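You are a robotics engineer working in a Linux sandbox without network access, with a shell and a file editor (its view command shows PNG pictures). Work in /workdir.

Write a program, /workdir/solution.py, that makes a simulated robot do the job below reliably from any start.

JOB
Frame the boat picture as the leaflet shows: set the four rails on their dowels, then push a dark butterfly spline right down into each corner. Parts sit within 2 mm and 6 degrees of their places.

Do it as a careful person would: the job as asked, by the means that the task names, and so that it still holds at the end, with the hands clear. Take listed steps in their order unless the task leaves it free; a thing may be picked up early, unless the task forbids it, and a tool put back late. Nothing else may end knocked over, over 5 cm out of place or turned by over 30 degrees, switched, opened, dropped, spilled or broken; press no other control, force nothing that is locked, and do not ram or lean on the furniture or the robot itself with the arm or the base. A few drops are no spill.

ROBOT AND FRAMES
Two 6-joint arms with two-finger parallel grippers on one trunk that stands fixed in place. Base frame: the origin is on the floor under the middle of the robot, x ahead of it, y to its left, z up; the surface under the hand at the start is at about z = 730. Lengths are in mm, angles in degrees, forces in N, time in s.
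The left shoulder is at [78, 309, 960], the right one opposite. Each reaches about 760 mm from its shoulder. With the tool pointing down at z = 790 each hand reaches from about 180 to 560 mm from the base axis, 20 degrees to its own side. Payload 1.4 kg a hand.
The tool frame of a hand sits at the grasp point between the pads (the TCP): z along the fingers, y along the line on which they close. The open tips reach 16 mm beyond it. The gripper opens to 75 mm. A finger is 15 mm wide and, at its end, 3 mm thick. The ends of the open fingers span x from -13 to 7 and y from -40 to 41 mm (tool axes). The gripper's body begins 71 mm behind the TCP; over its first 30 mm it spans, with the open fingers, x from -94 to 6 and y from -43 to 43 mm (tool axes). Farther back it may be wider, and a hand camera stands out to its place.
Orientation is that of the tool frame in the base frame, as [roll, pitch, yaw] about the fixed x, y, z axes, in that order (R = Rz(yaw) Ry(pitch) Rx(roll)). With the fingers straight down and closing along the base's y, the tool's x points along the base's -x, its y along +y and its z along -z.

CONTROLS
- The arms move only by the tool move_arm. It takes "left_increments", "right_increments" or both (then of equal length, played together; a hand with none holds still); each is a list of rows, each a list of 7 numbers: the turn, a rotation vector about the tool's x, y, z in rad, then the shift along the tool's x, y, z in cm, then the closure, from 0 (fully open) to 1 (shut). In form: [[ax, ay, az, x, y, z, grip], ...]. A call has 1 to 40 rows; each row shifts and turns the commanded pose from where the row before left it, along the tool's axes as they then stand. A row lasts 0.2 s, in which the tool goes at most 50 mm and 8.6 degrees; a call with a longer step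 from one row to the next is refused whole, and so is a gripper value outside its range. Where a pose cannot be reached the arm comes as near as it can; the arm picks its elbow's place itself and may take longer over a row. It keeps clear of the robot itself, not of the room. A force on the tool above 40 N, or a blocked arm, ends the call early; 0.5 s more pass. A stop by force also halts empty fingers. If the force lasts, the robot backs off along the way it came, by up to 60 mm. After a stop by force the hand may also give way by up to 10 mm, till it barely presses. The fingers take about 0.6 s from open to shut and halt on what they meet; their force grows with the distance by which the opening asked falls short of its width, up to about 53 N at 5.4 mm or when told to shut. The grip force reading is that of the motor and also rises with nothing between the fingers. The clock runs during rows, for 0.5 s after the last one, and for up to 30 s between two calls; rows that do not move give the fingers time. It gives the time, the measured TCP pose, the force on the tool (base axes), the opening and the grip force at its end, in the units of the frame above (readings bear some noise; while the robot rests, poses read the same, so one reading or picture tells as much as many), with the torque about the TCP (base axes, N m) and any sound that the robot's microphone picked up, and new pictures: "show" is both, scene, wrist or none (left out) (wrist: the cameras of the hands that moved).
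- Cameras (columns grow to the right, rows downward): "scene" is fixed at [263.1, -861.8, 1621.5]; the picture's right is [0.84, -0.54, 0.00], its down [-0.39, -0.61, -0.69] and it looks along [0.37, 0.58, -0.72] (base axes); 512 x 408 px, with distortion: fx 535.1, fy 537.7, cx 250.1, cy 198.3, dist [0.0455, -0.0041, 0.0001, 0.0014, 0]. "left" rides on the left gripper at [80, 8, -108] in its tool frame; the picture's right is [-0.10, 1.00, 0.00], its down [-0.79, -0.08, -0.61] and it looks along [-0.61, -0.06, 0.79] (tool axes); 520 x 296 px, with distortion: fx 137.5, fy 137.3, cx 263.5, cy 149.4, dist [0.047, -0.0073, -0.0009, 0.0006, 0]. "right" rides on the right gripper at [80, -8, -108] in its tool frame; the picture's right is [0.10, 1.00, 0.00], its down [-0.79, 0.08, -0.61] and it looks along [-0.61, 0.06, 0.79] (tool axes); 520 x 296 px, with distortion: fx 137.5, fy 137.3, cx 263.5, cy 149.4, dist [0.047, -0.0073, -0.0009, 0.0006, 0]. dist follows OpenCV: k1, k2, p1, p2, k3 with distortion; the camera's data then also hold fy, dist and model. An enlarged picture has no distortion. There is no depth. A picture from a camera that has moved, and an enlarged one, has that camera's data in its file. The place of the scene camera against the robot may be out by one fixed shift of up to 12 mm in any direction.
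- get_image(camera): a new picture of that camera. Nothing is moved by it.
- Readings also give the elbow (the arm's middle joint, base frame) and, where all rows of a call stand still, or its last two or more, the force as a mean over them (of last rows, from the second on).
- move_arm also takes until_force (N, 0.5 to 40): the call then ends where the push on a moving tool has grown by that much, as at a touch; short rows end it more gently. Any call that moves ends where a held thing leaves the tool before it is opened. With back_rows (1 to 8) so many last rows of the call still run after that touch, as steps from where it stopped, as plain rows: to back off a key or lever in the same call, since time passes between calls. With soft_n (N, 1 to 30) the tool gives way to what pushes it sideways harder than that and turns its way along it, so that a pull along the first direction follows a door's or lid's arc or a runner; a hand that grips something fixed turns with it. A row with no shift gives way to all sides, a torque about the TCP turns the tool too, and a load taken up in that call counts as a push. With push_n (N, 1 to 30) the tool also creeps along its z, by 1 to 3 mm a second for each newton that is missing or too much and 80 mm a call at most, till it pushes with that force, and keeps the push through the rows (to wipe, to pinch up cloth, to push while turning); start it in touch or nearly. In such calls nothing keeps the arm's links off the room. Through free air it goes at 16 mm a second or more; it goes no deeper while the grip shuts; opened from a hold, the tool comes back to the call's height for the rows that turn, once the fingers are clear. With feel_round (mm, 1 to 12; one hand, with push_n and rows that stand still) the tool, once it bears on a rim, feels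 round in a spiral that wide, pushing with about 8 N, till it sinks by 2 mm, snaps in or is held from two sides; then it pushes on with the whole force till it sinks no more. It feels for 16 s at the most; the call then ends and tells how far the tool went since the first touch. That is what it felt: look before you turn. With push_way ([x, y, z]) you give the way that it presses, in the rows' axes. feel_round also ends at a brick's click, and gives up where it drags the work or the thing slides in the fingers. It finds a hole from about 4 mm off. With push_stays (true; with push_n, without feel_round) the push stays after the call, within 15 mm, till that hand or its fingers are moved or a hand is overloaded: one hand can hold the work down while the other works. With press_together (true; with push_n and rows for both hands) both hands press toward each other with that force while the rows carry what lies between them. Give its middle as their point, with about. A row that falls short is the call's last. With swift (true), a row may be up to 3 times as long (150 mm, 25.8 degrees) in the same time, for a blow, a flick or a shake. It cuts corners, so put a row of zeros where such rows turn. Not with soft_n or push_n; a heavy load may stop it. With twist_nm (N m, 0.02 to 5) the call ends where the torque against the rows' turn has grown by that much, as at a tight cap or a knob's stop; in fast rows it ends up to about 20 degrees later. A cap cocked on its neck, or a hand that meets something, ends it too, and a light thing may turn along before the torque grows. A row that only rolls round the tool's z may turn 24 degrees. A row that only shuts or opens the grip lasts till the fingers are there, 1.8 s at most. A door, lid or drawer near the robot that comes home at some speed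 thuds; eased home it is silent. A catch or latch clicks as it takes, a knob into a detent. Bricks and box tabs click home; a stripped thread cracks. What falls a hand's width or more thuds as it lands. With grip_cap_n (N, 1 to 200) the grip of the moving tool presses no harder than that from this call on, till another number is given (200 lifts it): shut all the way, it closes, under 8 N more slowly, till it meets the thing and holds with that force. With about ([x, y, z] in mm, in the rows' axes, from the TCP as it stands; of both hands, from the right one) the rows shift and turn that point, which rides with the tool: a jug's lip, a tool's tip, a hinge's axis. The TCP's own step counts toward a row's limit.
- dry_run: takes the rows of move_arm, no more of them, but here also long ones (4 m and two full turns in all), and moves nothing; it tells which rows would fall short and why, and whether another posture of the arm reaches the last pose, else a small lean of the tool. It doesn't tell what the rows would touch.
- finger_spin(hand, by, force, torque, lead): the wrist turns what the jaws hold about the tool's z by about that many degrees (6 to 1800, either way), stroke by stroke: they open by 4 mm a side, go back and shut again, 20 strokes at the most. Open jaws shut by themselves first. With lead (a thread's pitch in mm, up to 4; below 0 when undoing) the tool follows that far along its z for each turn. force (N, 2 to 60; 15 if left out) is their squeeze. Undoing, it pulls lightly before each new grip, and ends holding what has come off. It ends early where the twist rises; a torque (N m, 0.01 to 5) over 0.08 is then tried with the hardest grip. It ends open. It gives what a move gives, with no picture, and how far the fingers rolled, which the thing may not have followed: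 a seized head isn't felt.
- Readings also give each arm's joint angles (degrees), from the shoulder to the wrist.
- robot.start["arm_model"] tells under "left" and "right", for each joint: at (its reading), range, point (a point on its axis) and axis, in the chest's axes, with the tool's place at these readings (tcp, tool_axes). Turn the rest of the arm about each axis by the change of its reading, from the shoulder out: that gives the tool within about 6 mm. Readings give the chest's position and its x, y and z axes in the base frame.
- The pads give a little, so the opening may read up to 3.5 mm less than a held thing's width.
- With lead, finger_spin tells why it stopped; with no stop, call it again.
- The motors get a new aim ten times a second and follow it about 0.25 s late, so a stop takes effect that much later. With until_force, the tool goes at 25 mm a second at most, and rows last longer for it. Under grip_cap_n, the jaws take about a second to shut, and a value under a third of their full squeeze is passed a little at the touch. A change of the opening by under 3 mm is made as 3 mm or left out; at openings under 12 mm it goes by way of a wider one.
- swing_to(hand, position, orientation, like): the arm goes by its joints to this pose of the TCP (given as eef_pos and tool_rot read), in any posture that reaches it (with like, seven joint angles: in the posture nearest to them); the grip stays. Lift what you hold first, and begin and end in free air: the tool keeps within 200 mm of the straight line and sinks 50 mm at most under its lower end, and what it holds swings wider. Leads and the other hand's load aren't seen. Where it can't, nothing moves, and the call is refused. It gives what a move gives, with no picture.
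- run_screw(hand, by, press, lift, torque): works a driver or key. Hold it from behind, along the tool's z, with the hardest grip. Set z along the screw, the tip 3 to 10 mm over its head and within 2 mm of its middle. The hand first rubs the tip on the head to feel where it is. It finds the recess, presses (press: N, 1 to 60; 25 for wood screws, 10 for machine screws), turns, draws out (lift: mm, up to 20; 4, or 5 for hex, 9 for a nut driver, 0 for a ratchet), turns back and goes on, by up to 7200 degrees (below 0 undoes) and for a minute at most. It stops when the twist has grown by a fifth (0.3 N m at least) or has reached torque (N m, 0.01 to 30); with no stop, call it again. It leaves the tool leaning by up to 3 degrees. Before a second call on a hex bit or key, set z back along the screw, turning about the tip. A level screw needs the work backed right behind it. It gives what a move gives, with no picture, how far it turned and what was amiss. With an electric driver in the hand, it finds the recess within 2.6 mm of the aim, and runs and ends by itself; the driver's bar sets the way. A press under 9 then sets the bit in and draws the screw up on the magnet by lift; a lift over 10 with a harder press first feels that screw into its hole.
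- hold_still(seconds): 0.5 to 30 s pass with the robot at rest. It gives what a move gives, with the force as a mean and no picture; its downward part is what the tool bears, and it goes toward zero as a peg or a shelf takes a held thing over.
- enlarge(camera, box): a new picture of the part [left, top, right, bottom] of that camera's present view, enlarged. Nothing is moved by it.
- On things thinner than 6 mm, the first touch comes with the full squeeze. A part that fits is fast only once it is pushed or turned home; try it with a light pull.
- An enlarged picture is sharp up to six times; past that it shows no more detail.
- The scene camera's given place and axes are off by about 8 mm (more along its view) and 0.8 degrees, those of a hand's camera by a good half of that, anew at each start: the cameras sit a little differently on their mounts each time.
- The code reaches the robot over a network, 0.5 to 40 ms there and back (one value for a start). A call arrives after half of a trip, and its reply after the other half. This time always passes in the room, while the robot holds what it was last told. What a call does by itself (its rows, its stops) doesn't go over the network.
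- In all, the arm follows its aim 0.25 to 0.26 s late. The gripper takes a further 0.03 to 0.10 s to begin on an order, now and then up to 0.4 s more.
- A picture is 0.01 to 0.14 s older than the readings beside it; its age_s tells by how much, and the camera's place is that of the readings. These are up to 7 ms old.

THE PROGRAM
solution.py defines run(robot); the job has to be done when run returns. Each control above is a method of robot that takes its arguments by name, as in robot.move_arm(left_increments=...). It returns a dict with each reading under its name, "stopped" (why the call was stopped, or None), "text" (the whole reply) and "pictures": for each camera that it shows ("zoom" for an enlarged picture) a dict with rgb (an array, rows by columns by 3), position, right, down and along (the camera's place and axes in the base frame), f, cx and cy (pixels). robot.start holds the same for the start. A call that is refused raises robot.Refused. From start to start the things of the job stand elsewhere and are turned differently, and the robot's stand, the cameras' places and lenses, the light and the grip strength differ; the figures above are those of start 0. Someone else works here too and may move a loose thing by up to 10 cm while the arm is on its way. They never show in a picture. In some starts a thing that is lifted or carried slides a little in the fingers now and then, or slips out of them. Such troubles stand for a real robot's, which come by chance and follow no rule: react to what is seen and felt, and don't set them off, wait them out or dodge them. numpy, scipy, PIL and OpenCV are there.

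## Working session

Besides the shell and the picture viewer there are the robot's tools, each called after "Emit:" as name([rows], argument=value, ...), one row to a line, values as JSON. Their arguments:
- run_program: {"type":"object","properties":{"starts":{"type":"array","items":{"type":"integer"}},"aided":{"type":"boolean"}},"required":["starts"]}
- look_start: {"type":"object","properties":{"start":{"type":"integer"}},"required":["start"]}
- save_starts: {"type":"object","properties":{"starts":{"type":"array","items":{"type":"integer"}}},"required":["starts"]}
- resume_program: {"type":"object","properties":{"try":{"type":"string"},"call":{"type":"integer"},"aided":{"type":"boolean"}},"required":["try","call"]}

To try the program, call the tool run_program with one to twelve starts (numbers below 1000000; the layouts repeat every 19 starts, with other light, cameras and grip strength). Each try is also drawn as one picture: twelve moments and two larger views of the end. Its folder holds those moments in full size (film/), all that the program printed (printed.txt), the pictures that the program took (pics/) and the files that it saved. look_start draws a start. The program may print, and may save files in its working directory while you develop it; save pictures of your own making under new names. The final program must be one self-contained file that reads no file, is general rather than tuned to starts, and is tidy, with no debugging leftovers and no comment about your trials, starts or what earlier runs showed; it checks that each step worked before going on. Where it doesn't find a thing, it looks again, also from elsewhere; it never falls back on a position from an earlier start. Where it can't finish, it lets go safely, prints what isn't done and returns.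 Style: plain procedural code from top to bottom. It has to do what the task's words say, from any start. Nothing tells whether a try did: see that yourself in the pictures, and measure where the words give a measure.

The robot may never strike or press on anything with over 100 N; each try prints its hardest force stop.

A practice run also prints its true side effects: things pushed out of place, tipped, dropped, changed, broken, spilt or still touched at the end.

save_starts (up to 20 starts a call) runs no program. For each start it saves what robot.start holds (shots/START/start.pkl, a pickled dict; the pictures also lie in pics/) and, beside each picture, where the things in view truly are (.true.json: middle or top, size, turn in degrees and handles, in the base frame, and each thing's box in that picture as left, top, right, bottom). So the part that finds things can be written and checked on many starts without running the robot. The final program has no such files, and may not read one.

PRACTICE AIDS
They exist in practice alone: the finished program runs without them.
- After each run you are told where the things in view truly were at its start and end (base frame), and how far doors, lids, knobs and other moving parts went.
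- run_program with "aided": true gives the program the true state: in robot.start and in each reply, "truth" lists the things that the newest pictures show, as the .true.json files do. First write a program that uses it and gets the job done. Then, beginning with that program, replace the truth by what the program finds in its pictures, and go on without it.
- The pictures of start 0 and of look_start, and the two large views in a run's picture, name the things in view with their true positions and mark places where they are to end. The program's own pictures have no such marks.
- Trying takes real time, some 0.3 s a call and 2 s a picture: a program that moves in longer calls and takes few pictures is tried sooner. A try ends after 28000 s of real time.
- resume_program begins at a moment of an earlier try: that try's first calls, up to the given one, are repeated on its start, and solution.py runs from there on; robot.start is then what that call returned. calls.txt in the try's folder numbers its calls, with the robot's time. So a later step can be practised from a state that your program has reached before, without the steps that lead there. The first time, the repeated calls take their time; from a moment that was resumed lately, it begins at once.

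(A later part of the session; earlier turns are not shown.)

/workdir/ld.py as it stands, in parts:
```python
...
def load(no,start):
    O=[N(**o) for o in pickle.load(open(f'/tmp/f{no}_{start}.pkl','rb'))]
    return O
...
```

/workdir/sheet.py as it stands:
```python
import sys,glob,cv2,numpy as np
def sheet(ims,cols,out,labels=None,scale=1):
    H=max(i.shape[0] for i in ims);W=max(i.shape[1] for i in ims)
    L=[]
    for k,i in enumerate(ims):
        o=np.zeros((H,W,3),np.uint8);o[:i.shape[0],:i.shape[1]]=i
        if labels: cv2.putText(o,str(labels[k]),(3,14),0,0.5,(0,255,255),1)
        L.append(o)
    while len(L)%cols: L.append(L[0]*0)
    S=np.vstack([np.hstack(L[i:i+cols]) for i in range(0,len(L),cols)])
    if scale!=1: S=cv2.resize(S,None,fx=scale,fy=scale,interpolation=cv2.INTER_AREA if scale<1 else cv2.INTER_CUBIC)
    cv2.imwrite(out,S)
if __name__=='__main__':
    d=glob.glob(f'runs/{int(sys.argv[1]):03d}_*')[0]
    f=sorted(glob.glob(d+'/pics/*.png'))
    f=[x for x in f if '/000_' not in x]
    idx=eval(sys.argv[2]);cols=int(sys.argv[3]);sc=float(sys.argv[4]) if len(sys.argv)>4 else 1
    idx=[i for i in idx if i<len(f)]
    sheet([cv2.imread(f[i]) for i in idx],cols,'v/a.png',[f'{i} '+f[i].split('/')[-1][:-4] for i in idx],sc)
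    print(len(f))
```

```bash
cd /workdir; cat src/g_plan.py
```

```text
# ---------------------------------------------------------------- planning

# The finger's solid, slice by slice: z, its back edge, its front edge and its thickness.
FINGER_SLICES = [(16, 3, 4.5, 3), (14, -3.5, 4.5, 3.3), (12, -10.4, 4.5, 3.6), (8, -13.5, 4.6, 4.3), (3, -17.7, 4.7, 5.1),
                 (-4, -23.5, 5, 6.2), (-13, -31, 5.1, 7.8), (-25, -41, 5.3, 13), (-40, -53, 5.5, 19), (-60, -68, 5.5, 27)]
FINGER_POINTS = np.array([(x, y, z) for z, back, front, thickness in FINGER_SLICES
                          for x in np.linspace(back, front, 6) for y in (0, thickness)])
BODY_POINTS = np.array([(x, y, -68) for x in np.linspace(-94, 6, 6) for y in np.linspace(-48, 48, 5)]
                       + list(itertools.product((64, 96), (-24, 0, 24), (-92, -124))), float)
STAND = (pose(None, (STAND_FRONT - 100, 0, TABLE + 130)), (100, 700, 42))
HOVER = 42


def obstacles(*without):
    """Boxes, as pose and half size, for all that is known to stand on the table, and for the robot's stand."""
    boxes = [STAND, (W.picture, (*MAT, MAT_TOP)), (raised(W.picture, -10), (*BASE, 10)), (W.picture, (*KEY_BLOCK, KEY_TOP))]
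    boxes += [(W.picture @ pose(None, (*centre, 0)), (3, 3, DOWEL_TOP)) for centre in DOWELS]
    boxes += [(T, (BOARD_HALF, BOARD_HALF, BOARD_HEIGHT / 2)) for T in W.boards]
    boxes += [(T, HALF_SIZE[kind]) for kind, T in seated_parts()]
    return boxes + [part_box(part) for part in W.parts if not any(part is left_out for left_out in without)]


def part_box(part):
    return part.T, HALF_SIZE[part.kind] if part.score else (13, 13, 16)


def distances(points, T, half):
    """How far points are from a box; below zero inside it."""
    beyond = abs((points - T[:3, 3]) @ T[:3, :3])[..., :len(half)] - half
    return np.linalg.norm(np.maximum(beyond, 0), axis=-1) + np.minimum(beyond.max(-1), 0)


def clearance(tool, width, boxes):
    """The least distance of a hand from the table and the boxes."""
    points = apply(tool, np.vstack([finger(FINGER_POINTS, 1, width), finger(FINGER_POINTS, -1, width), BODY_POINTS]))
    near = [box for box in boxes if distances(tool[:3, 3], *box) < 170]
    return min([points[:, 2].min() - TABLE] + [distances(points, *box).min() for box in near])


def within_reach(hand, tool, spare=2):
    return slack(hand, tool) > spare and slack(hand, raised(tool, HOVER)) > spare - 3


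def tips_at(R, pitch, width, point):
    """The tool pose whose pads lie on either side of a point, with the lowest fingertip at its height."""
    T = pose(R, point - R @ (-2.5 + 0.07 * pitch, 0, 12))
    tips = apply(T, np.vstack([finger(FINGER_OUTLINE[1:4], sign, width) for sign in (1, -1)]))
    return raised(T, point[2] - tips[:, 2].min())


def grips(part):
    """Ways to hold a loose part, the plainest first. An exact one is fit for putting the part in."""
    T, rail = part.T, part.kind in RAILS
    if rail:
        reach = HALF_SIZE[part.kind][0] - 42
        ways = itertools.product((1,), (0, 8, 16, 24, 32, -8, -16, -24), (0, 3, -3, 6, -6, 10, -10),
                                 (0, 12, -12, 24, -24, 45, -45, reach, -reach))
    else:
        ways = itertools.product(range(3), sorted((*range(-36, 37, 6), 39), key=abs), (0, 4, -4), (0,))
    height = 7 if rail else np.ptp(apply(T, SPLINE_CORNERS)[:, 2]) / 2
    found = []
    for (axis, pitch, lean, along), sign in itertools.product(ways, (1, -1)):
        closing, width = sign * T[:3, axis], 2 * HALF_SIZE[part.kind][axis]
        if tilt(closing) < 60:
            continue
        R = pointing_down(bearing(closing) + 90, pitch, lean - math.degrees(math.asin(closing[2])))
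        point = apply(T, (along, 0, 0)) + (0, 0, max(3.7 - height, height - 12) - 0.07 * abs(lean) * rail)
        found.append(SimpleNamespace(
            hold=inv(T) @ tips_at(R, pitch, width, point), width=width,
            cost=0.25 * abs(pitch) * (1 + (pitch < 0)) + 1.5 * abs(lean) + 0.2 * abs(along) + 10 * axis * (not rail),
            exact=abs(lean) <= 4 and abs(along) < 25 and (-1 < pitch < 20 if rail else axis == 0)))
    return sorted(found, key=lambda grip: grip.cost)


def usable_grips(hand, part, boxes):
    """The grips that the hand can take, each with the widest opening that there is room for."""
    for grip in grips(part):
        tool = part.T @ grip.hold
        if within_reach(hand, tool):
            grip.opening = next((grip.width + extra for extra in (16, 10) if all(
                clearance(tool, width, boxes) > 1.5 for width in (grip.width, grip.width + extra))), None)
            if grip.opening:
                yield grip


def turned_ways(kind, T):
    """The poses at which a part looks as it does at T."""
    turns = (np.eye(3), rz(180), rx(180), ry(180)) if kind == "spline" else (np.eye(3),)
    return [T @ pose(R) for R in turns]


def share_of_slots(hand, kind):
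    """The open slots that fall to a hand: as many as it has parts for, and those most to its side."""
    def lead(index):
        point = apply(W.picture, SLOTS[kind][index][:3, 3])
        return beyond_base(hand, point) - beyond_base(other(hand), point)

    others = sum(nearer_hand(part.T[:3, 3]) != hand for part in loose(kind))
    return sorted(open_slots(kind), key=lead)[:max(1, len(open_slots(kind)) - others)]


def way_in(hand, kind, in_hand, width):
    """The index of the slot that suits a held part best, and the part's pose in the hand as it goes in."""
    found = []
    for index, turned in itertools.product(share_of_slots(hand, kind), turned_ways(kind, in_hand)):
        tool = W.picture @ SLOTS[kind][index] @ inv(turned)
        if (tool[2, 2] < -0.8 and within_reach(hand, tool, 4)
                and clearance(raised(tool, 7 if kind == "spline" else 1), width + 7, obstacles()) > 0.3):
            found.append((slack(hand, tool), index, turned))
    return max(found, key=lambda entry: entry[0])[1:] if found else None


def grip_for_slot(hand, part):
    """A grip with which a part can go straight into its slot."""
    return next((grip for grip in usable_grips(hand, part, obstacles(part))
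                 if grip.exact and way_in(hand, part.kind, inv(grip.hold), grip.width)), None)


def footprint(kind, T, margin):
    x, y, z = HALF_SIZE[kind] + margin
    return apply(T, ring(rectangle(x, y), -z + margin, 8, trim=0)[:, :3])


def free_places(hand, kind, part=None):
    """Poses for a part on level ground near an arm, well away from all else, the handiest first."""
    found = []
    crowd = [part_box(known) for known in W.parts if known is not part] + [(W.picture, np.add(BASE, 25))]
    for x, y, yaw in itertools.product(range(260, 560, 20), range(150, 500, 25), (0, 25, -25)):
        point = np.array([x, y * SIDE[hand], TABLE + HALF_SIZE[kind][2]])
        T = pose(rz(bearing(point - arm_base(hand)) + 90 + yaw), point)
        rim = footprint(kind, T, 10)
        on_board = any(distances(rim, board, (BOARD_HALF,) * 2).max() < 0 for board in W.boards)
        columns, rows = ((rim[:, :2] - MAP_CORNER) / MAP_CELL).astype(int).T
        on_table = ((W.surface[rows, columns] == WOOD).mean() > 0.85 and rim[:, 0].min() > STAND_FRONT + 40
                    and all(distances(rim, board, (BOARD_HALF,) * 2).min() > 6 for board in W.boards))
        room = min(distances(np.vstack([rim, point]), *box).min() for box in crowd)
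        if (on_board or on_table) and room > 20 and beyond_base(hand, point) < 480:
            towpath = max(250 - abs(rim[:, 1]).min(), 0) * on_table
            cost = 0.2 * abs(beyond_base(hand, point) - 330) + 0.4 * abs(yaw) + max(60 - room, 0) + towpath
            found.append((cost, raised(T, BOARD_HEIGHT * on_board)))
    return [T for _, T in sorted(found, key=lambda entry: entry[0])]


def way_down(hand, kind, in_hand, width, places, part=None):
    """The tool pose that sets a held part down at one of the places: a rail flat, a spline as nearly
    upright as the hand can turn it. Also gives the part's tilt there."""
    boxes = obstacles(part)
    up = in_hand[:3, 2] * (-np.sign(in_hand[2, 2]) or 1)
    pitch, roll = math.degrees(math.atan2(-up[0], -up[2])), math.degrees(math.asin(up[1]))
    for place, spin in itertools.product(places[:25], (0, 180, 90, 270) if kind == "spline" else (0, 180)):
        R = pointing_down(bearing(place[:, 0]) + spin, np.clip(pitch, -36, 39), np.clip(roll, -15, 15))
        tool = pose(R, place[:3, 3] - R @ in_hand[:3, 3])
        corners = apply(tool @ in_hand, SPLINE_CORNERS) if kind == "spline" else box_corners(kind, tool @ in_hand)
        tool = raised(tool, place[2, 3] - HALF_SIZE[kind][2] - corners[:, 2].min())
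        if within_reach(hand, tool, 4) and clearance(tool, width + 12, boxes) > 1:
            return tool, tilt(R @ up)
    return None


def grip_for_setting_aside(hand, part):
    """A grip with which a part can be set down elsewhere, the right way up if possible."""
    places, best = free_places(hand, part.kind, part), (math.inf, None)
    for grip in usable_grips(hand, part, obstacles(part)):
        if grip.cost > best[0]:
            break
        way = way_down(hand, part.kind, inv(grip.hold), grip.width, places, part)
        if way and grip.cost + 3 * way[1] < best[0]:
            best = (grip.cost + 3 * way[1], grip)
    return best[1]


def hooks(hand, rail):
    """Poses of the shut fingers, leaning outward, that hook behind a far rail; and the way to pull."""
    outward = unit(flat(rail.T[:3, 3] - arm_base(hand)))
    side = np.sign(rail.T[:3, 1] @ outward)
    away, boxes, found = unit(flat(side * rail.T[:3, 1])), obstacles(rail), []
    for along, lean, pitch, flip in itertools.product(range(-64, 65, 8), range(15, 46, 3), (0, -12, 12, 24), (1, -1)):
        edge = apply(rail.T, (along, 14 * side, 7))
        low = max(edge[2] - 9.5, TABLE + BOARD_HEIGHT + 3.5)
        R = pointing_down(bearing(away) + 90 * flip, pitch, -lean * flip)
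        tool = tips_at(R, pitch, 0, flat(edge) + away * (8 + (edge[2] - low) * math.tan(math.radians(lean + 9))) + (0, 0, low))
        if edge[2] - low > 3.5 and within_reach(hand, tool, 1):
            found.append((0.5 * abs(along) + lean + 0.3 * abs(pitch) - 2 * (edge[2] - low) + 0.1 * abs(motor_angles(hand, tool)[5]), tool))
    return next(((tool, -unit(away + outward)) for _, tool in sorted(found, key=lambda entry: entry[0])
                 if clearance(tool, 0, boxes) > 1.5), None)


def in_the_way(rail, shift, room):
    """The parts that a rail would come too near if it slid by a shift."""
    swept = np.vstack([footprint(rail.kind, shifted(rail.T, s * shift), 0) for s in np.linspace(0.3, 1, 4)])
    return [part for part in W.parts if part is not rail and distances(swept, part.T, part_box(part)[1][:2]).min() < room]


def awkwardness(centres, yaws):
    """By how many mm the open slots would be too far from their arms, or too near the stand,
    with the picture at each of these places."""
    c, s, worst = np.cos(yaws)[:, None], np.sin(yaws)[:, None], np.full(len(yaws), -50.0)
    for kind in KINDS:
        if open_slots(kind):
            u, v = np.array([SLOTS[kind][index][:2, 3] for index in open_slots(kind)]).T
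            x, y = centres[:, :1] + c * u - s * v, centres[:, 1:2] + s * u + c * v
            left, right = (np.hypot(x - arm_base(hand)[0], y - arm_base(hand)[1]) for hand in HANDS)
            sides = [nearer_hand(part.T[:3, 3]) for part in loose(kind)]
            share = np.clip(len(u) // 2, min(sides.count("left"), len(u)), max(len(u) - sides.count("right"), 0))
            far = np.where((left - right).argsort(1).argsort(1) < share, left, right) - 490
            worst = np.maximum(worst, np.maximum(far, STAND_FRONT + 100 - x).max(1))
    return worst


def present_awkwardness():
    return awkwardness(W.picture[None, :2, 3], np.radians([bearing(W.picture[:, 0])]))[0]


def towing_holds():
    """For each hand, the best hold on each free dowel and each seated rail: hand, hold in the
    picture's frame, the handle's place there and its width."""
    handles = [(np.r_[centre, 4.2], 6, None) for centre in DOWELS
               if all(distances(apply(W.picture, (*centre, 7)), T, HALF_SIZE[kind]) > 0 for kind, T in seated_parts())]
    handles += [(SLOTS[kind][index][:3, 3] - (0, 0, 2.5), 28, SLOTS[kind][index]) for kind, index in W.seated if kind in RAILS]
    for hand, (handle, width, slot) in itertools.product(HANDS, handles):
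        point = apply(W.picture, handle)
        boxes = [box for box in obstacles() if distances(point + (0, 0, 3), *box) > 0]
        yaws = ([bearing(point - arm_base(hand)) + 180 + turn for turn in (0, 25, -25, 50, -50)] if slot is None
                else [bearing((W.picture @ slot)[:, 0]) + turn for turn in (0, 180)])
        for pitch, yaw in itertools.product(range(0, 39, 6), yaws):
            tool = tips_at(pointing_down(yaw, pitch), pitch, width, point)
            if within_reach(hand, tool, 4) and clearance(tool, width + 14, boxes) > 1:
                yield SimpleNamespace(hand=hand, hold=inv(W.picture) @ tool, handle=handle, width=width, pitch=pitch)
                break


def plan_towing():
    """The straight pull that brings the picture best within reach. On a dowel it trails like a cart."""
    best, yaw = None, math.radians(bearing(W.picture[:, 0]))
    outline = ring(rectangle(*BASE), 0, 16, trim=0)
    outline = outline[:, 0] + 1j * outline[:, 1]
    for hold in towing_holds():
        start, handle = apply(W.picture, hold.handle), complex(*hold.handle[:2])
        ends = np.array([complex(x, y) for x in range(270, 480, 12) for y in range(-216, 217, 12)])
        pulls = ends - complex(*start[:2])
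        askew = np.angle(handle * np.exp(1j * yaw) * pulls.conj())
        keep = (abs(askew) < 1.7) & (abs(pulls) > 10)
        if not keep.any():
            continue
        pulls, askew, share = pulls[keep, None], askew[keep, None], np.linspace(0, 1, 10)
        trail = 110 if hold.width < 10 else math.inf
        yaws = yaw - askew + 2 * np.arctan(np.tan(askew / 2) * np.exp(-abs(pulls) * share / trail))
        centres = complex(*start[:2]) + pulls * share - handle * np.exp(1j * yaws)
        rims = centres[..., None] + outline * np.exp(1j * yaws)[..., None]
        rims = np.stack([rims.real, rims.imag, 0 * rims.real], -1)
        cost = (awkwardness(np.c_[centres[:, -1].real, centres[:, -1].imag], yaws[:, -1])
                + 0.03 * abs(pulls[:, 0]) + 0.15 * hold.pitch + 3 * abs(askew[:, 0]))
        for board in W.boards:
            gaps = distances(rims, board, (BOARD_HALF,) * 2).min(2)
            cost += 1.5 * np.maximum(np.minimum(gaps[:, 0], 12) - gaps.min(1), 0)
        struck = np.zeros((len(pulls), len(W.parts)), bool)
        for number, part in enumerate(W.parts):
            gaps = distances(rims, part.T, part_box(part)[1][:2]).min(2)
            struck[:, number] = gaps.min(1) < np.minimum(gaps[:, 0] - 1, 18)
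            cost += struck[:, number] * (40 if part.kind in RAILS else 5)
        index = cost.argmin()
        if best is None or cost[index] < best.cost:
            best = SimpleNamespace(**vars(hold), cost=cost[index], pull=np.r_[pulls[index].real, pulls[index].imag, 0],
                                   struck=list(itertools.compress(W.parts, struck[index])))
            best.end = (centres[index, -1], yaws[index, -1], awkwardness(np.c_[centres[:, -1].real, centres[:, -1].imag], yaws[:, -1])[index])  #dev
    return best
```

```bash
cd /workdir; cat src/h_do.py src/z_run.py
```

```text
# ---------------------------------------------------------------- handling

PRESS = 16      # N


def grasp(hand, goal, width):
    """Lower the open fingers round a thing and shut them. True if they hold something of its width."""
    if not (settle(hand, raised(goal, 17), 1.5) and settle(hand, goal, 1)):
        return False
    set_opening(hand, 0)
    note("  shut", opening(hand), width, (tool_pose(hand) - goal)[:3, 3], W.now[hand + "_contact_force"])  #dev
    return width - 6 < opening(hand) < width + 4


def let_go(hand, width):
    set_opening(hand, width)
    W.held = None
    lift(hand, HOVER)


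def tow_picture():
    """Pull the picture some way toward where both arms can work on it."""
    plan = plan_towing()
    if plan is None:
        return find_picture(nearer_hand(W.picture[:3, 3]))
    note("tow", plan.hand, plan.pitch, plan.cost, plan.pull, plan.handle, len(plan.struck), str(plan.end))  #dev
    if plan.struck:
        return examine(plan.struck[0]) and clear_away(plan.struck[0])
    hand, before = plan.hand, W.picture
    set_opening(hand, plan.width + 14)
    if travel(hand, raised(W.picture @ plan.hold, HOVER)) and see_picture(hand) and apart(W.picture, before)[0] < 15:
        goal = W.picture @ plan.hold
        pull = plan.pull * min(1, (150 - 2 * plan.pitch) / np.linalg.norm(plan.pull))
        while np.linalg.norm(pull) > 10 and clearance(shifted(goal, pull), plan.width, [STAND]) < 0:
            pull *= 0.9
        if grasp(hand, goal, plan.width):
            slide(hand, pull)
            W.picture = shifted(W.picture, flat((tool_pose(hand) - goal)[:3, 3]))
            W.place += 1
        let_go(hand, plan.width + 14)
    found = find_picture(hand)
    look_around(hand, W.picture[:3, 3] - (110, 0, 0))
    return found


def measure_grip(views):
    """Fit the held part, which may have slid in the fingers. False if it isn't seen."""
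    held, tool = W.held, views[0].tool
    rail = held.kind in RAILS
    guesses = (tool @ pose(ry(turn), (along, 0, down)) @ held.in_hand for along, down, turn in itertools.product(
        (0, -7, 7, -14, 14) if rail else (0, -3, 3), (0, 4), (0, -10, 10, -22, 22)))
    best = first_good(itertools.chain(
        [fit(views, EDGES[held.kind], tool @ held.in_hand, 2.5 if rail else 1.5, (9, 9, 9, 2, 5, 5))],
        (fit(views, EDGES[held.kind], guess, 4 if rail else 2) for guess in guesses)))
    note("    in hand", best.score, best.hits, to_vector(inv(held.in_hand) @ inv(tool) @ best.T) * DEG)  #dev
    if best.score > 0.65:
        held.in_hand = inv(tool) @ best.T
    return best.score > 0.65


def sits_still(views):
    """Whether the held part is as it was in the fingers. Against a dark pocket a spline's
    distance can't be told, so only a change across the line of sight counts."""
    held, before = W.held, W.held.in_hand
    seen = measure_grip(views)
    if held.kind == "spline":
        ray = unit((before - W.mount[views[0].hand])[:3, 3])
        seen = seen and np.linalg.norm(np.cross((held.in_hand - before)[:3, 3], ray)) < 0.6
        held.in_hand = before
    return seen


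def holding(hand):
    if W.held and opening(hand) < 4:
        note("LOST")  #dev
        W.held = None
    return W.held is not None


def held_views(hand, margin):
    return close_views(hand, W.held.kind, tool_pose(hand) @ W.held.in_hand, margin)


def pick_up(hand, part, grip):
    """Take a loose part with a grip and lift it. True if it is in the hand."""
    note("pick", hand, part.kind, part.T[:3, 3], grip.cost, grip.opening, to_vector(pose(rx(180)) @ grip.hold) * DEG)  #dev
    set_opening(hand, grip.opening)
    planned = part.T
    if not (travel(hand, raised(part.T @ grip.hold, HOVER)) and refit(hand, part)):
        return False
    goal = pose(rz(bearing((part.T @ grip.hold)[:, 1]) - bearing((planned @ grip.hold)[:, 1])) @ planned[:3, :3],
                part.T[:3, 3]) @ grip.hold
    if apart(part.T, planned)[0] > 12 or slack(hand, goal) < -3:
        return False
    if not grasp(hand, goal, grip.width):
        let_go(hand, grip.opening)
        return False
    forget(part)
    in_hand = inv(tool_pose(hand)) @ part.T
    W.held = SimpleNamespace(kind=part.kind, in_hand=shifted(in_hand, (0, -in_hand[1, 3], 0)), width=grip.width,
                             origin=goal, tries=part.tries)
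    lift(hand, HOVER + 10)
    if holding(hand):
        measure_grip(held_views(hand, 10))
    return holding(hand)


def set_down(hand):
    """Put the held part down on a free place, or else back where it was."""
    held, goal = W.held, W.held.origin
    for _ in range(3):
        way = way_down(hand, held.kind, held.in_hand, held.width, free_places(hand, held.kind))
        if way is None:
            break
        goal = way[0]
        if apart(aimed_pose(hand), raised(goal, HOVER))[0] < 15:
            break
        travel(hand, raised(goal, HOVER))
        if not holding(hand):
            return False
        point = (goal @ held.in_hand)[:3, 3]
        measure_grip(held_views(hand, 10))
        take_stock(snap(hand, square(point, 130)), point, 130)
    note("set down", (goal @ held.in_hand)[:3, 3], way and way[1])  #dev
    travel(hand, raised(goal, HOVER))
    if settle(hand, raised(goal, 10), 1.5) and settle(hand, raised(goal, 1), 1.5):
        lift(hand, -2.5)
    if not holding(hand):
        return False
    T = tool_pose(hand) @ held.in_hand
    W.parts.append(SimpleNamespace(kind=held.kind, T=straightened(held.kind, T), score=0.5, tries=held.tries))
    let_go(hand, held.width + 12)
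    return True


def misplacement(kind, T, slot):
    """How far a part's holes, or the corners of its foot, are beside and above their places in a slot."""
    probes = np.array([(sign * HOLE_AT.get(kind, 10), 0, -HALF_SIZE[kind][2]) for sign in (1, -1)])
    off = apply(inv(slot) @ T, probes) - probes
    return np.linalg.norm(off[:, :2], axis=1).max(), off[:, 2].min(), off[:, 2].max()


def line_up(hand, slot):
    """Steer the held part by sight as it sinks toward its slot; going one way only keeps the joints'
    friction steady. Gives the slot's pose once the part hangs right over it, or None."""
    low = (tool_pose(hand) @ W.held.in_hand - W.picture @ slot)[2, 3]
    for step in range(18):
        if low < DOWEL_TOP + 1.5:
            lift(hand, 13)
            low += 11
        height = low - max(2.2, 0.55 * (low - 17))
        if not (nudge(hand, raised(W.picture @ slot, height) @ inv(W.held.in_hand)) and holding(hand)):
            return None
        views = held_views(hand, 30)
        result = sits_still(views) and first_good(fit_picture(views, W.picture, reach) for reach in (1.5, 2.4))
        if not result:
            return None
        level = rz(bearing(result.T[:, 0]))
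        W.picture = pose(level, apply(result.T, slot[:3, 3]) - level @ slot[:3, 3])
        beside, low, _ = misplacement(W.held.kind, views[0].tool @ W.held.in_hand, W.picture @ slot)
        note("   line up", beside, low, to_vector(inv(W.picture @ slot) @ views[0].tool @ W.held.in_hand) * DEG)  #dev
        if beside < 0.65 + 0.03 * step and low < 21.5:
            return W.picture @ slot
    return None


def lower_into(hand, target):
    """Let the lined-up part down into its slot. False if it stands on the rim instead."""
    def height():
        return (tool_pose(hand) @ W.held.in_hand - target)[2, 3]

    tips = apply(tool_pose(hand), FINGER_OUTLINE)[:, 2].min() - height() - W.picture[2, 3]
    end = max(DOWEL_TOP + 1.5 - tips, 0) if W.held.kind == "spline" else -0.5
    for goal in (9, 8, end, end, end):
        aim = (aimed_pose(hand) - tool_pose(hand))[2, 3]
        if height() > goal + 1.5 and aim > -6.5 and not lift(hand, max(goal - height(), -10), 2):
            return False
        note("   lower", to_vector(inv(target) @ tool_pose(hand) @ W.held.in_hand) * DEG, (aimed_pose(hand) - tool_pose(hand))[:3, 3], W.now[hand + "_contact_force"])  #dev
        if goal == 8 and height() > 11.5:
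            return False
    return height() < end + 3


def put_in(hand):
    """Put the held part into a slot. Gives the slot's index, or None with the part perhaps still held."""
    kind = W.held.kind
    for _ in range(6):
        way = holding(hand) and way_in(hand, kind, W.held.in_hand, W.held.width)
        if not way:
            return None
        index, W.held.in_hand = way
        slot, before = SLOTS[kind][index], W.picture
        note("put in", kind, index)  #dev
        if not travel(hand, raised(W.picture @ slot, HOVER) @ inv(W.held.in_hand)):
            continue
        if not see_picture(hand):
            find_picture(hand)
            continue
        if not (holding(hand) and measure_grip(held_views(hand, 10))) or apart(W.picture, before)[0] > 20:
            continue
        target = line_up(hand, slot)
        if target is not None and lower_into(hand, target):
            let_go(hand, W.held.width + 7)
            return index
        lift(hand, 25)
    return None


def inspect(hand, kind, index):
    """Measure a part in its slot from where the hand is: its pose and its misplacement, or None."""
    views = close_views(hand, kind, W.picture @ SLOTS[kind][index], 30)
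    picture = fit_picture(views, W.picture, 2.4)
    if picture is None:
        return None
    slot = picture.T @ SLOTS[kind][index]
    blockers = blocking([(other_kind, picture.T @ SLOTS[other_kind][at]) for other_kind, at in W.seated - {(kind, index)}])
    best = first_good((fit(views, EDGES[kind], raised(slot, height), 2.4 if kind in RAILS else 1.5, (9, 9, 9, 2, 5, 5),
                           blockers) for height in (0, 3, 7, 11, 14)), 0.9)
    if kind == "spline":      # its distance shows less well than that it stands in line with its pocket
        ray = unit((best.T - views[0].T)[:3, 3])
        best.T = shifted(best.T, ray * np.clip(flat((slot - best.T)[:3, 3]) @ ray / (1.02 - ray[2] ** 2), -7, 7))
    note("inspect", kind, index, best.score, best.hits, misplacement(kind, best.T, slot), to_vector(inv(slot) @ best.T) * DEG, tilt((best.T - views[0].T)[:3, 3]))  #dev
    return (best.T, *misplacement(kind, best.T, slot)) if best.score > 0.6 else None


def press(hand, kind, index, proud):
    """Push a part that stands proud of its slot straight down with the shut fingertips."""
    slot, options = W.picture @ SLOTS[kind][index], []
    top = raised(slot, HALF_SIZE[kind][2] + proud)[:3, 3]
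    for pitch, turn in itertools.product(range(-24, 25, 8), range(0, 360, 30)):
        tool = tips_at(pointing_down(bearing(slot[:, 1]) + turn, pitch), pitch, 0, top)
        if within_reach(hand, tool, 4) and clearance(tool, 0, [STAND]) > 0:
            options.append((abs(pitch + 6) + 40 * bool(turn % 180) + 0.1 * apart(tool, aimed_pose(hand))[1], tool))
    if not options:
        return False
    hold = inv(W.picture) @ min(options, key=lambda entry: entry[0])[1]
    set_opening(hand, 0)
    if not (travel(hand, raised(W.picture @ hold, 30)) and see_picture(hand)):
        return False
    goal, force = W.picture @ hold, 0
    if settle(hand, raised(goal, 12), 2) and settle(hand, raised(goal, 4), 1.5):
        idle = W.now[hand + "_contact_force"][2]
        for _ in range(8 + int(proud / 2)):
            aside = flat((goal - tool_pose(hand))[:3, 3])
            if force > PRESS or not play(hand, path_to(hand, W.aim[hand], shifted(W.aim[hand], 0.4 * aside - (0, 0, 3)), 1.5)):
                break
            force = W.now[hand + "_contact_force"][2] - idle
            note("  pressed", (tool_pose(hand) - goal)[:3, 3], apart(tool_pose(hand), goal)[1], (aimed_pose(hand) - goal)[:3, 3], W.now[hand + "_contact_force"])  #dev
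    lift(hand, HOVER + 10)
    return force > PRESS


def confirm(hand, kind, index):
    """Check that a part sits right down in its slot. A spline is pushed home first, and so is a rail
    that stands proud. A part that still doesn't sit is a loose one again."""
    slot, last = SLOTS[kind][index], None
    W.seated.add((kind, index))
    for attempt in range(5):
        if attempt > 1 or (attempt and last is None):
            look_at(hand, apply(W.picture, slot[:3, 3]), 200, attempt - 1)
        found = inspect(hand, kind, index) if see_picture(hand) or find_picture(hand) else None
        if found is None:
            continue
        last, beside, low, high = found
        if beside < 1.8 and high < 1.5 and (kind in RAILS or (kind, index) in W.pushed):
            return True
        if beside < 2.5 and low < 12.5 and attempt < 4 and press(hand, kind, index, max(low, 0)):
            W.pushed.add((kind, index))
    W.seated.discard((kind, index))
    W.pushed.discard((kind, index))
    if last is not None:
        W.parts.append(SimpleNamespace(kind=kind, T=last, score=0.5, tries=0))
    else:
        look_around(hand, W.picture[:3, 3], on_keys=kind == "spline")
    return False


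def rake(hand, rail):
    """Pull a rail that is beyond grasping toward the arm, after clearing its way."""
    hook = hooks(hand, rail)
    if hook is None:
        return False
    tool, way = hook
    length = np.clip(beyond_base(hand, rail.T[:3, 3]) - 535, 30, 100)
    while length > 25 and in_the_way(rail, way * length, 19):
        length -= 4
    blockers = in_the_way(rail, way * length, 19)
    note("rake", rail.T[:3, 3], tilt(tool[:3, 2]), length, way, len(blockers))  #dev
    if blockers:
        return examine(blockers[0]) and clear_away(blockers[0])
    set_opening(hand, 0)
    planned = rail.T
    if not (travel(hand, raised(tool, HOVER)) and refit(hand, rail)) or apart(rail.T, planned)[0] > 10:
        return False
    goal = shifted(tool, (rail.T - planned)[:3, 3])
    if settle(hand, raised(goal, 16), 1.5) and settle(hand, goal, 1.2):
        slide(hand, way * (length + 8))
        play(hand, path_to(hand, W.aim[hand], shifted(W.aim[hand], -5 * way), 8))
    lift(hand, HOVER)
    forget(rail)
    look_around(hand, planned[:3, 3] + way * length)
    find_boards()
    return True


def clear_away(part):
    """Move a part to a free place near its arm, standing as it should."""
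    hand = nearer_hand(part.T[:3, 3])
    grip = grip_for_setting_aside(hand, part)
    if grip is not None:
        return pick_up(hand, part, grip) and set_down(hand)
    if part.kind in RAILS and beyond_base(hand, part.T[:3, 3]) > 540:
        return rake(hand, part)
    neighbours = [known for known in W.parts if known is not part and distances(part.T[:3, 3], *part_box(known)) < 60]
    for known in neighbours:
        grip = examine(known) and grip_for_setting_aside(hand, known)
        if grip:
            return pick_up(hand, known, grip) and set_down(hand)
    return False


def work_on(part):
    """Put a loose part in if it can go straight there; else bring it to where it can."""
    part.tries += 1
    if not examine(part):
        return
    hand = nearer_hand(part.T[:3, 3])
    grip = grip_for_slot(hand, part)
    if grip is None:
        clear_away(part)
    elif pick_up(hand, part, grip):
        index = put_in(hand)
        if index is not None:
            confirm(hand, part.kind, index)
        elif holding(hand):
            set_down(hand)


# ---------------------------------------------------------------- the job

def start_up(robot):
    W.__dict__.clear()
    W.robot, W.now = robot, robot.start
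    W.chest = np.array(robot.start["chest position"], float)
    W.picture, W.sightings, W.place, W.misfit, W.keys, W.clarity = None, [], 0, 0, None, 0
    W.parts, W.seated, W.pushed, W.held = [], set(), set(), None
    W.boards, W.mistakes, W.surveys, W.surface = [], [], 0, np.zeros(MAP_SHAPE, np.float32)
    W.errors, W.unseat, W.aim, W.closure, W.mount, W.wood = {}, {}, {}, {}, {}, {}
    for hand in HANDS:
        set_errors(hand, np.zeros(11))
        W.aim[hand], W.closure[hand] = read_pose(hand), 0.0
        W.mount[hand] = inv(read_pose(hand)) @ camera_pose(robot.start["pictures"][hand])


def calibrate():
    if not all(calibrate_camera(hand) for hand in HANDS):
        return False
    for hand in HANDS:
        if not find_picture(hand, sight_picture):
            return False
        calibrate_arm(hand, 6)
    return True


def assemble():
    """Work through the leaflet's order: long rails, short rails, splines."""
    survey()
    tows = 0
    for _ in range(STEPS):
        kind = next((kind for kind in KINDS if open_slots(kind)), None)
        if kind is None:
            return
        tolerance = 15 + 3 * max(tows - 3, 0) + 12 * bool(W.seated)
        if lacking() and W.surveys < 2 or not loose(kind):
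            if W.surveys > 7:
                return
            survey()
        elif present_awkwardness() > tolerance:
            tows += 1
            tow_picture()
            if present_awkwardness() <= tolerance and not W.seated:
                for hand in HANDS:
                    calibrate_arm(hand, 4)
        else:
            work_on(min(loose(kind), key=lambda part: (part.tries // 4, -part.T[1, 3])))


STEPS = 30


def run(robot):
    start_up(robot)
    if calibrate():
        assemble()
    for hand in HANDS:
        stow(hand)
    print(sorted(W.seated))
```

```bash
cd /workdir; cat > q6.py <<'E'
import pickle,sys,glob,re
import numpy as np
for d in sorted(glob.glob('runs/01[0-2]_start*')):
    try: L=pickle.load(open(d+'/log.pkl','rb'))
    except Exception as e: print(d,e); continue
    print(d,len(L))
    for i,(n,k,a) in enumerate(L):
        t=a.get('text','')
        if 'out of reach' in t or a.get('stopped'):
            first=[l for l in t.split('\n') if not re.match(r'(left|right|chest|t:)[_ ]',l) or 'reach' in l]
            rows=k.get('left_increments') or k.get('right_increments') or []
            print(' ',i,n,len(rows),a.get('stopped'),'|',' / '.join(first)[:520])
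E
python q6.py; cat ld.py; cat replay.py; cat grab.py
```

```text
runs/010_start4 446
runs/011_start4 920
runs/011_start5 1008
runs/012_start0 1102
  286 move_arm 40 None | right hand out of reach, approached as far as the arm can: row 8 (row 8: joint 4 at its end (1 is at the shoulder); short by 15.0 mm and 6.0 degrees)
  291 move_arm 40 None | right hand out of reach, approached as far as the arm can: row 21 (row 21: joint 6 at its end (1 is at the shoulder); short by 3.0 mm and 2.0 degrees)
  292 move_arm 10 None | right hand out of reach, approached as far as the arm can: row 1 (row 1: joint 6 at its end (1 is at the shoulder); short by 4.0 mm and 2.0 degrees)
  294 move_arm 7 None | right hand out of reach, approached as far as the arm can: row 5 (row 5: joint 6 at its end (1 is at the shoulder); short by 8.0 mm and 1.0 degrees)
  295 move_arm 29 None | right hand out of reach, approached as far as the arm can: row 1 (row 1: joint 6 at its end (1 is at the shoulder); short by 34.0 mm and 6.0 degrees)
  298 move_arm 12 None | right hand out of reach, approached as far as the arm can: row 2 (row 2: joint 6 at its end (1 is at the shoulder); short by 8.0 mm and 8.0 degrees)
  301 move_arm 20 None | right hand out of reach, approached as far as the arm can: row 2 (row 2: joint 6 at its end (1 is at the shoulder); short by 8.0 mm and 7.0 degrees)
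  303 move_arm 14 None | right hand out of reach, approached as far as the arm can: row 10 (row 10: the arm would meet the robot's body; short by 25.0 mm and 5.0 degrees)
  309 move_arm 11 stopped in row 7 (right hand): the force on the tool passed its limit at 46 N (the readings are from after the stop); the commanded pose is now the measured one | stops so far: 1, the hardest at 46 N / stopped in row 7 (right hand): the force on the tool passed its limit at 46 N (the readings are from after the stop); the commanded pose is now the measured one
runs/012_start3 528
  186 move_arm 3 None | left hand out of reach, approached as far as the arm can: row 3 (row 3: the arm can't take that pose from this posture; short by 6.0 mm and 0.0 degrees)
  189 move_arm 7 None | left hand out of reach, approached as far as the arm can: row 3 (row 3: the arm can't take that pose from this posture; short by 7.0 mm and 0.0 degrees)
  190 move_arm 19 stopped in row 6 (left hand): the force on the tool passed its limit at 40 N (the readings are from after the stop); the commanded pose is now the measured one | stops so far: 1, the hardest at 40 N / stopped in row 6 (left hand): the force on the tool passed its limit at 40 N (the readings are from after the stop); the commanded pose is now the measured one
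  226 move_arm 4 None | left hand out of reach, approached as far as the arm can: row 2 (row 2: the arm can't take that pose from this posture; short by 4.0 mm and 0.0 degrees) / stops so far: 1, the hardest at 40 N
  228 move_arm 7 None | left hand out of reach, approached as far as the arm can: row 5 (row 5: the arm can't take that pose from this posture; short by 7.0 mm and 0.0 degrees) / stops so far: 1, the hardest at 40 N
runs/012_start6 643
runs/012_start8 697
import solution as S, pickle, numpy as np, cv2, time
from types import SimpleNamespace as N
from sheet import sheet
W=S.W; W.robot=N()
def load(no,start):
    O=[N(**o) for o in pickle.load(open(f'/tmp/f{no}_{start}.pkl','rb'))]
    return O
def use(o):
    W.seated=set(o.seated);W.held=o.held and N(**o.held);W.picture=o.pic;W.keys=o.keys;W.mount=o.mount;W.wood=o.wood
    return [N(**v,light=(v['rgb'].astype(np.float32)/255)**2.2) for v in o.views]
def edges(o): return S.picture_edges if o.what=='picture' else S.EDGES[o.what]
def draw(view,e,T,blockers=(),sc=1.5,crop=None,gain=1):
    im=cv2.resize((255*(view.rgb[...,::-1]/255)**gain).astype(np.uint8),None,fx=sc,fy=sc,interpolation=cv2.INTER_CUBIC)
    if e is not None:
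      A=e(view,S.apply(S.inv(T),view.T[:3,3]),False)
      for place,prism in blockers: A=A[~S.hidden(S.apply(S.inv(place)@T,A[:,:3]),S.apply(S.inv(place),view.T[:3,3]),*prism)]
      A,found,n,w=S.find_edges(view,S.inv(view.T)@T,A,2)
      u=S.project(view,S.apply(T,A[:,:3]));er=abs(((found-u)*n).sum(1))
      for p,k in zip(u,(er<1)&(w>0)): cv2.circle(im,tuple(int(x) for x in ((p+.5)*sc-.5)*8),9,(0,255,0) if k else (255,0,255),-1,cv2.LINE_AA,3)
    if crop:
        c=(S.project(view,T[None,:3,3])[0]*sc).astype(int);im=cv2.getRectSubPix(im,(2*crop,2*crop),(float(c[0]),float(c[1])))
    return im
"""offline replay: python3 replay.py RUNDIR"""
import pickle,sys,glob,importlib,numpy as np
class End(BaseException): pass
class Fake:
    class Refused(Exception): pass
    def __init__(s,d,strict=True):
        s.log=pickle.load(open(d+'/log.pkl','rb'));s.start=s.log[0][2];s.i=0
    def __getattr__(s,n):
        def f(**k):
            s.i+=1
            if s.i>=len(s.log): raise End('log ended')
            if s.log[s.i][0]!=n: raise End(f'diverged at {s.i}: {n} vs {s.log[s.i][0]}')
            return s.log[s.i][2]
        return f
def rundir(no,start=None): return glob.glob(f'/workdir/runs/{int(no):03d}_start{start if start is not None else "*"}')[0]
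if __name__=='__main__':
    import solution as S
    try: S._run(Fake(rundir(*sys.argv[1:3])))
    except End as e: print(e)
"""python3 grab.py NO START: keep every fit of a run (views, start pose, result) in /tmp/fNO_START.pkl"""
import sys,copy
from rp import *
no,start=map(int,sys.argv[1:3])
d=rundir(no,start)
sp=importlib.util.spec_from_file_location('old',f'/workdir/ver/{no:03d}.py');S=importlib.util.module_from_spec(sp);sp.loader.exec_module(S)
r=Fake(d);out=[];fit=S.fit;V={}
names={id(S.picture_edges):'picture',id(S.finger_edges):'finger',**{id(e):k for k,e in S.EDGES.items()}}
def spy(views,edges,T,reach,spread=(20,20,20,10,10,10),blockers=(),**k):
    res=fit(views,edges,T,reach,spread,blockers,**k)
    for v in views:
        if id(v) not in V: V[id(v)]=(v,{a:b for a,b in vars(v).items() if a!='light'})
    out.append(dict(call=r.i,who=sys._getframe(1).f_code.co_name,what=names[id(edges)],views=[V[id(v)][1] for v in views],T=T,reach=reach,spread=spread,blockers=blockers,res=res.T,score=res.score,hits=res.hits,
      seated=set(S.W.seated),held=S.W.held and vars(copy.deepcopy(S.W.held)),pic=S.W.picture,keys=S.W.keys,mount=dict(S.W.mount),wood=dict(S.W.wood)))
    return res
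S.fit=spy
try: S._run(r)
except End as e: print(e)
pickle.dump(out,open(f'/tmp/f{no}_{start}.pkl','wb'))
```

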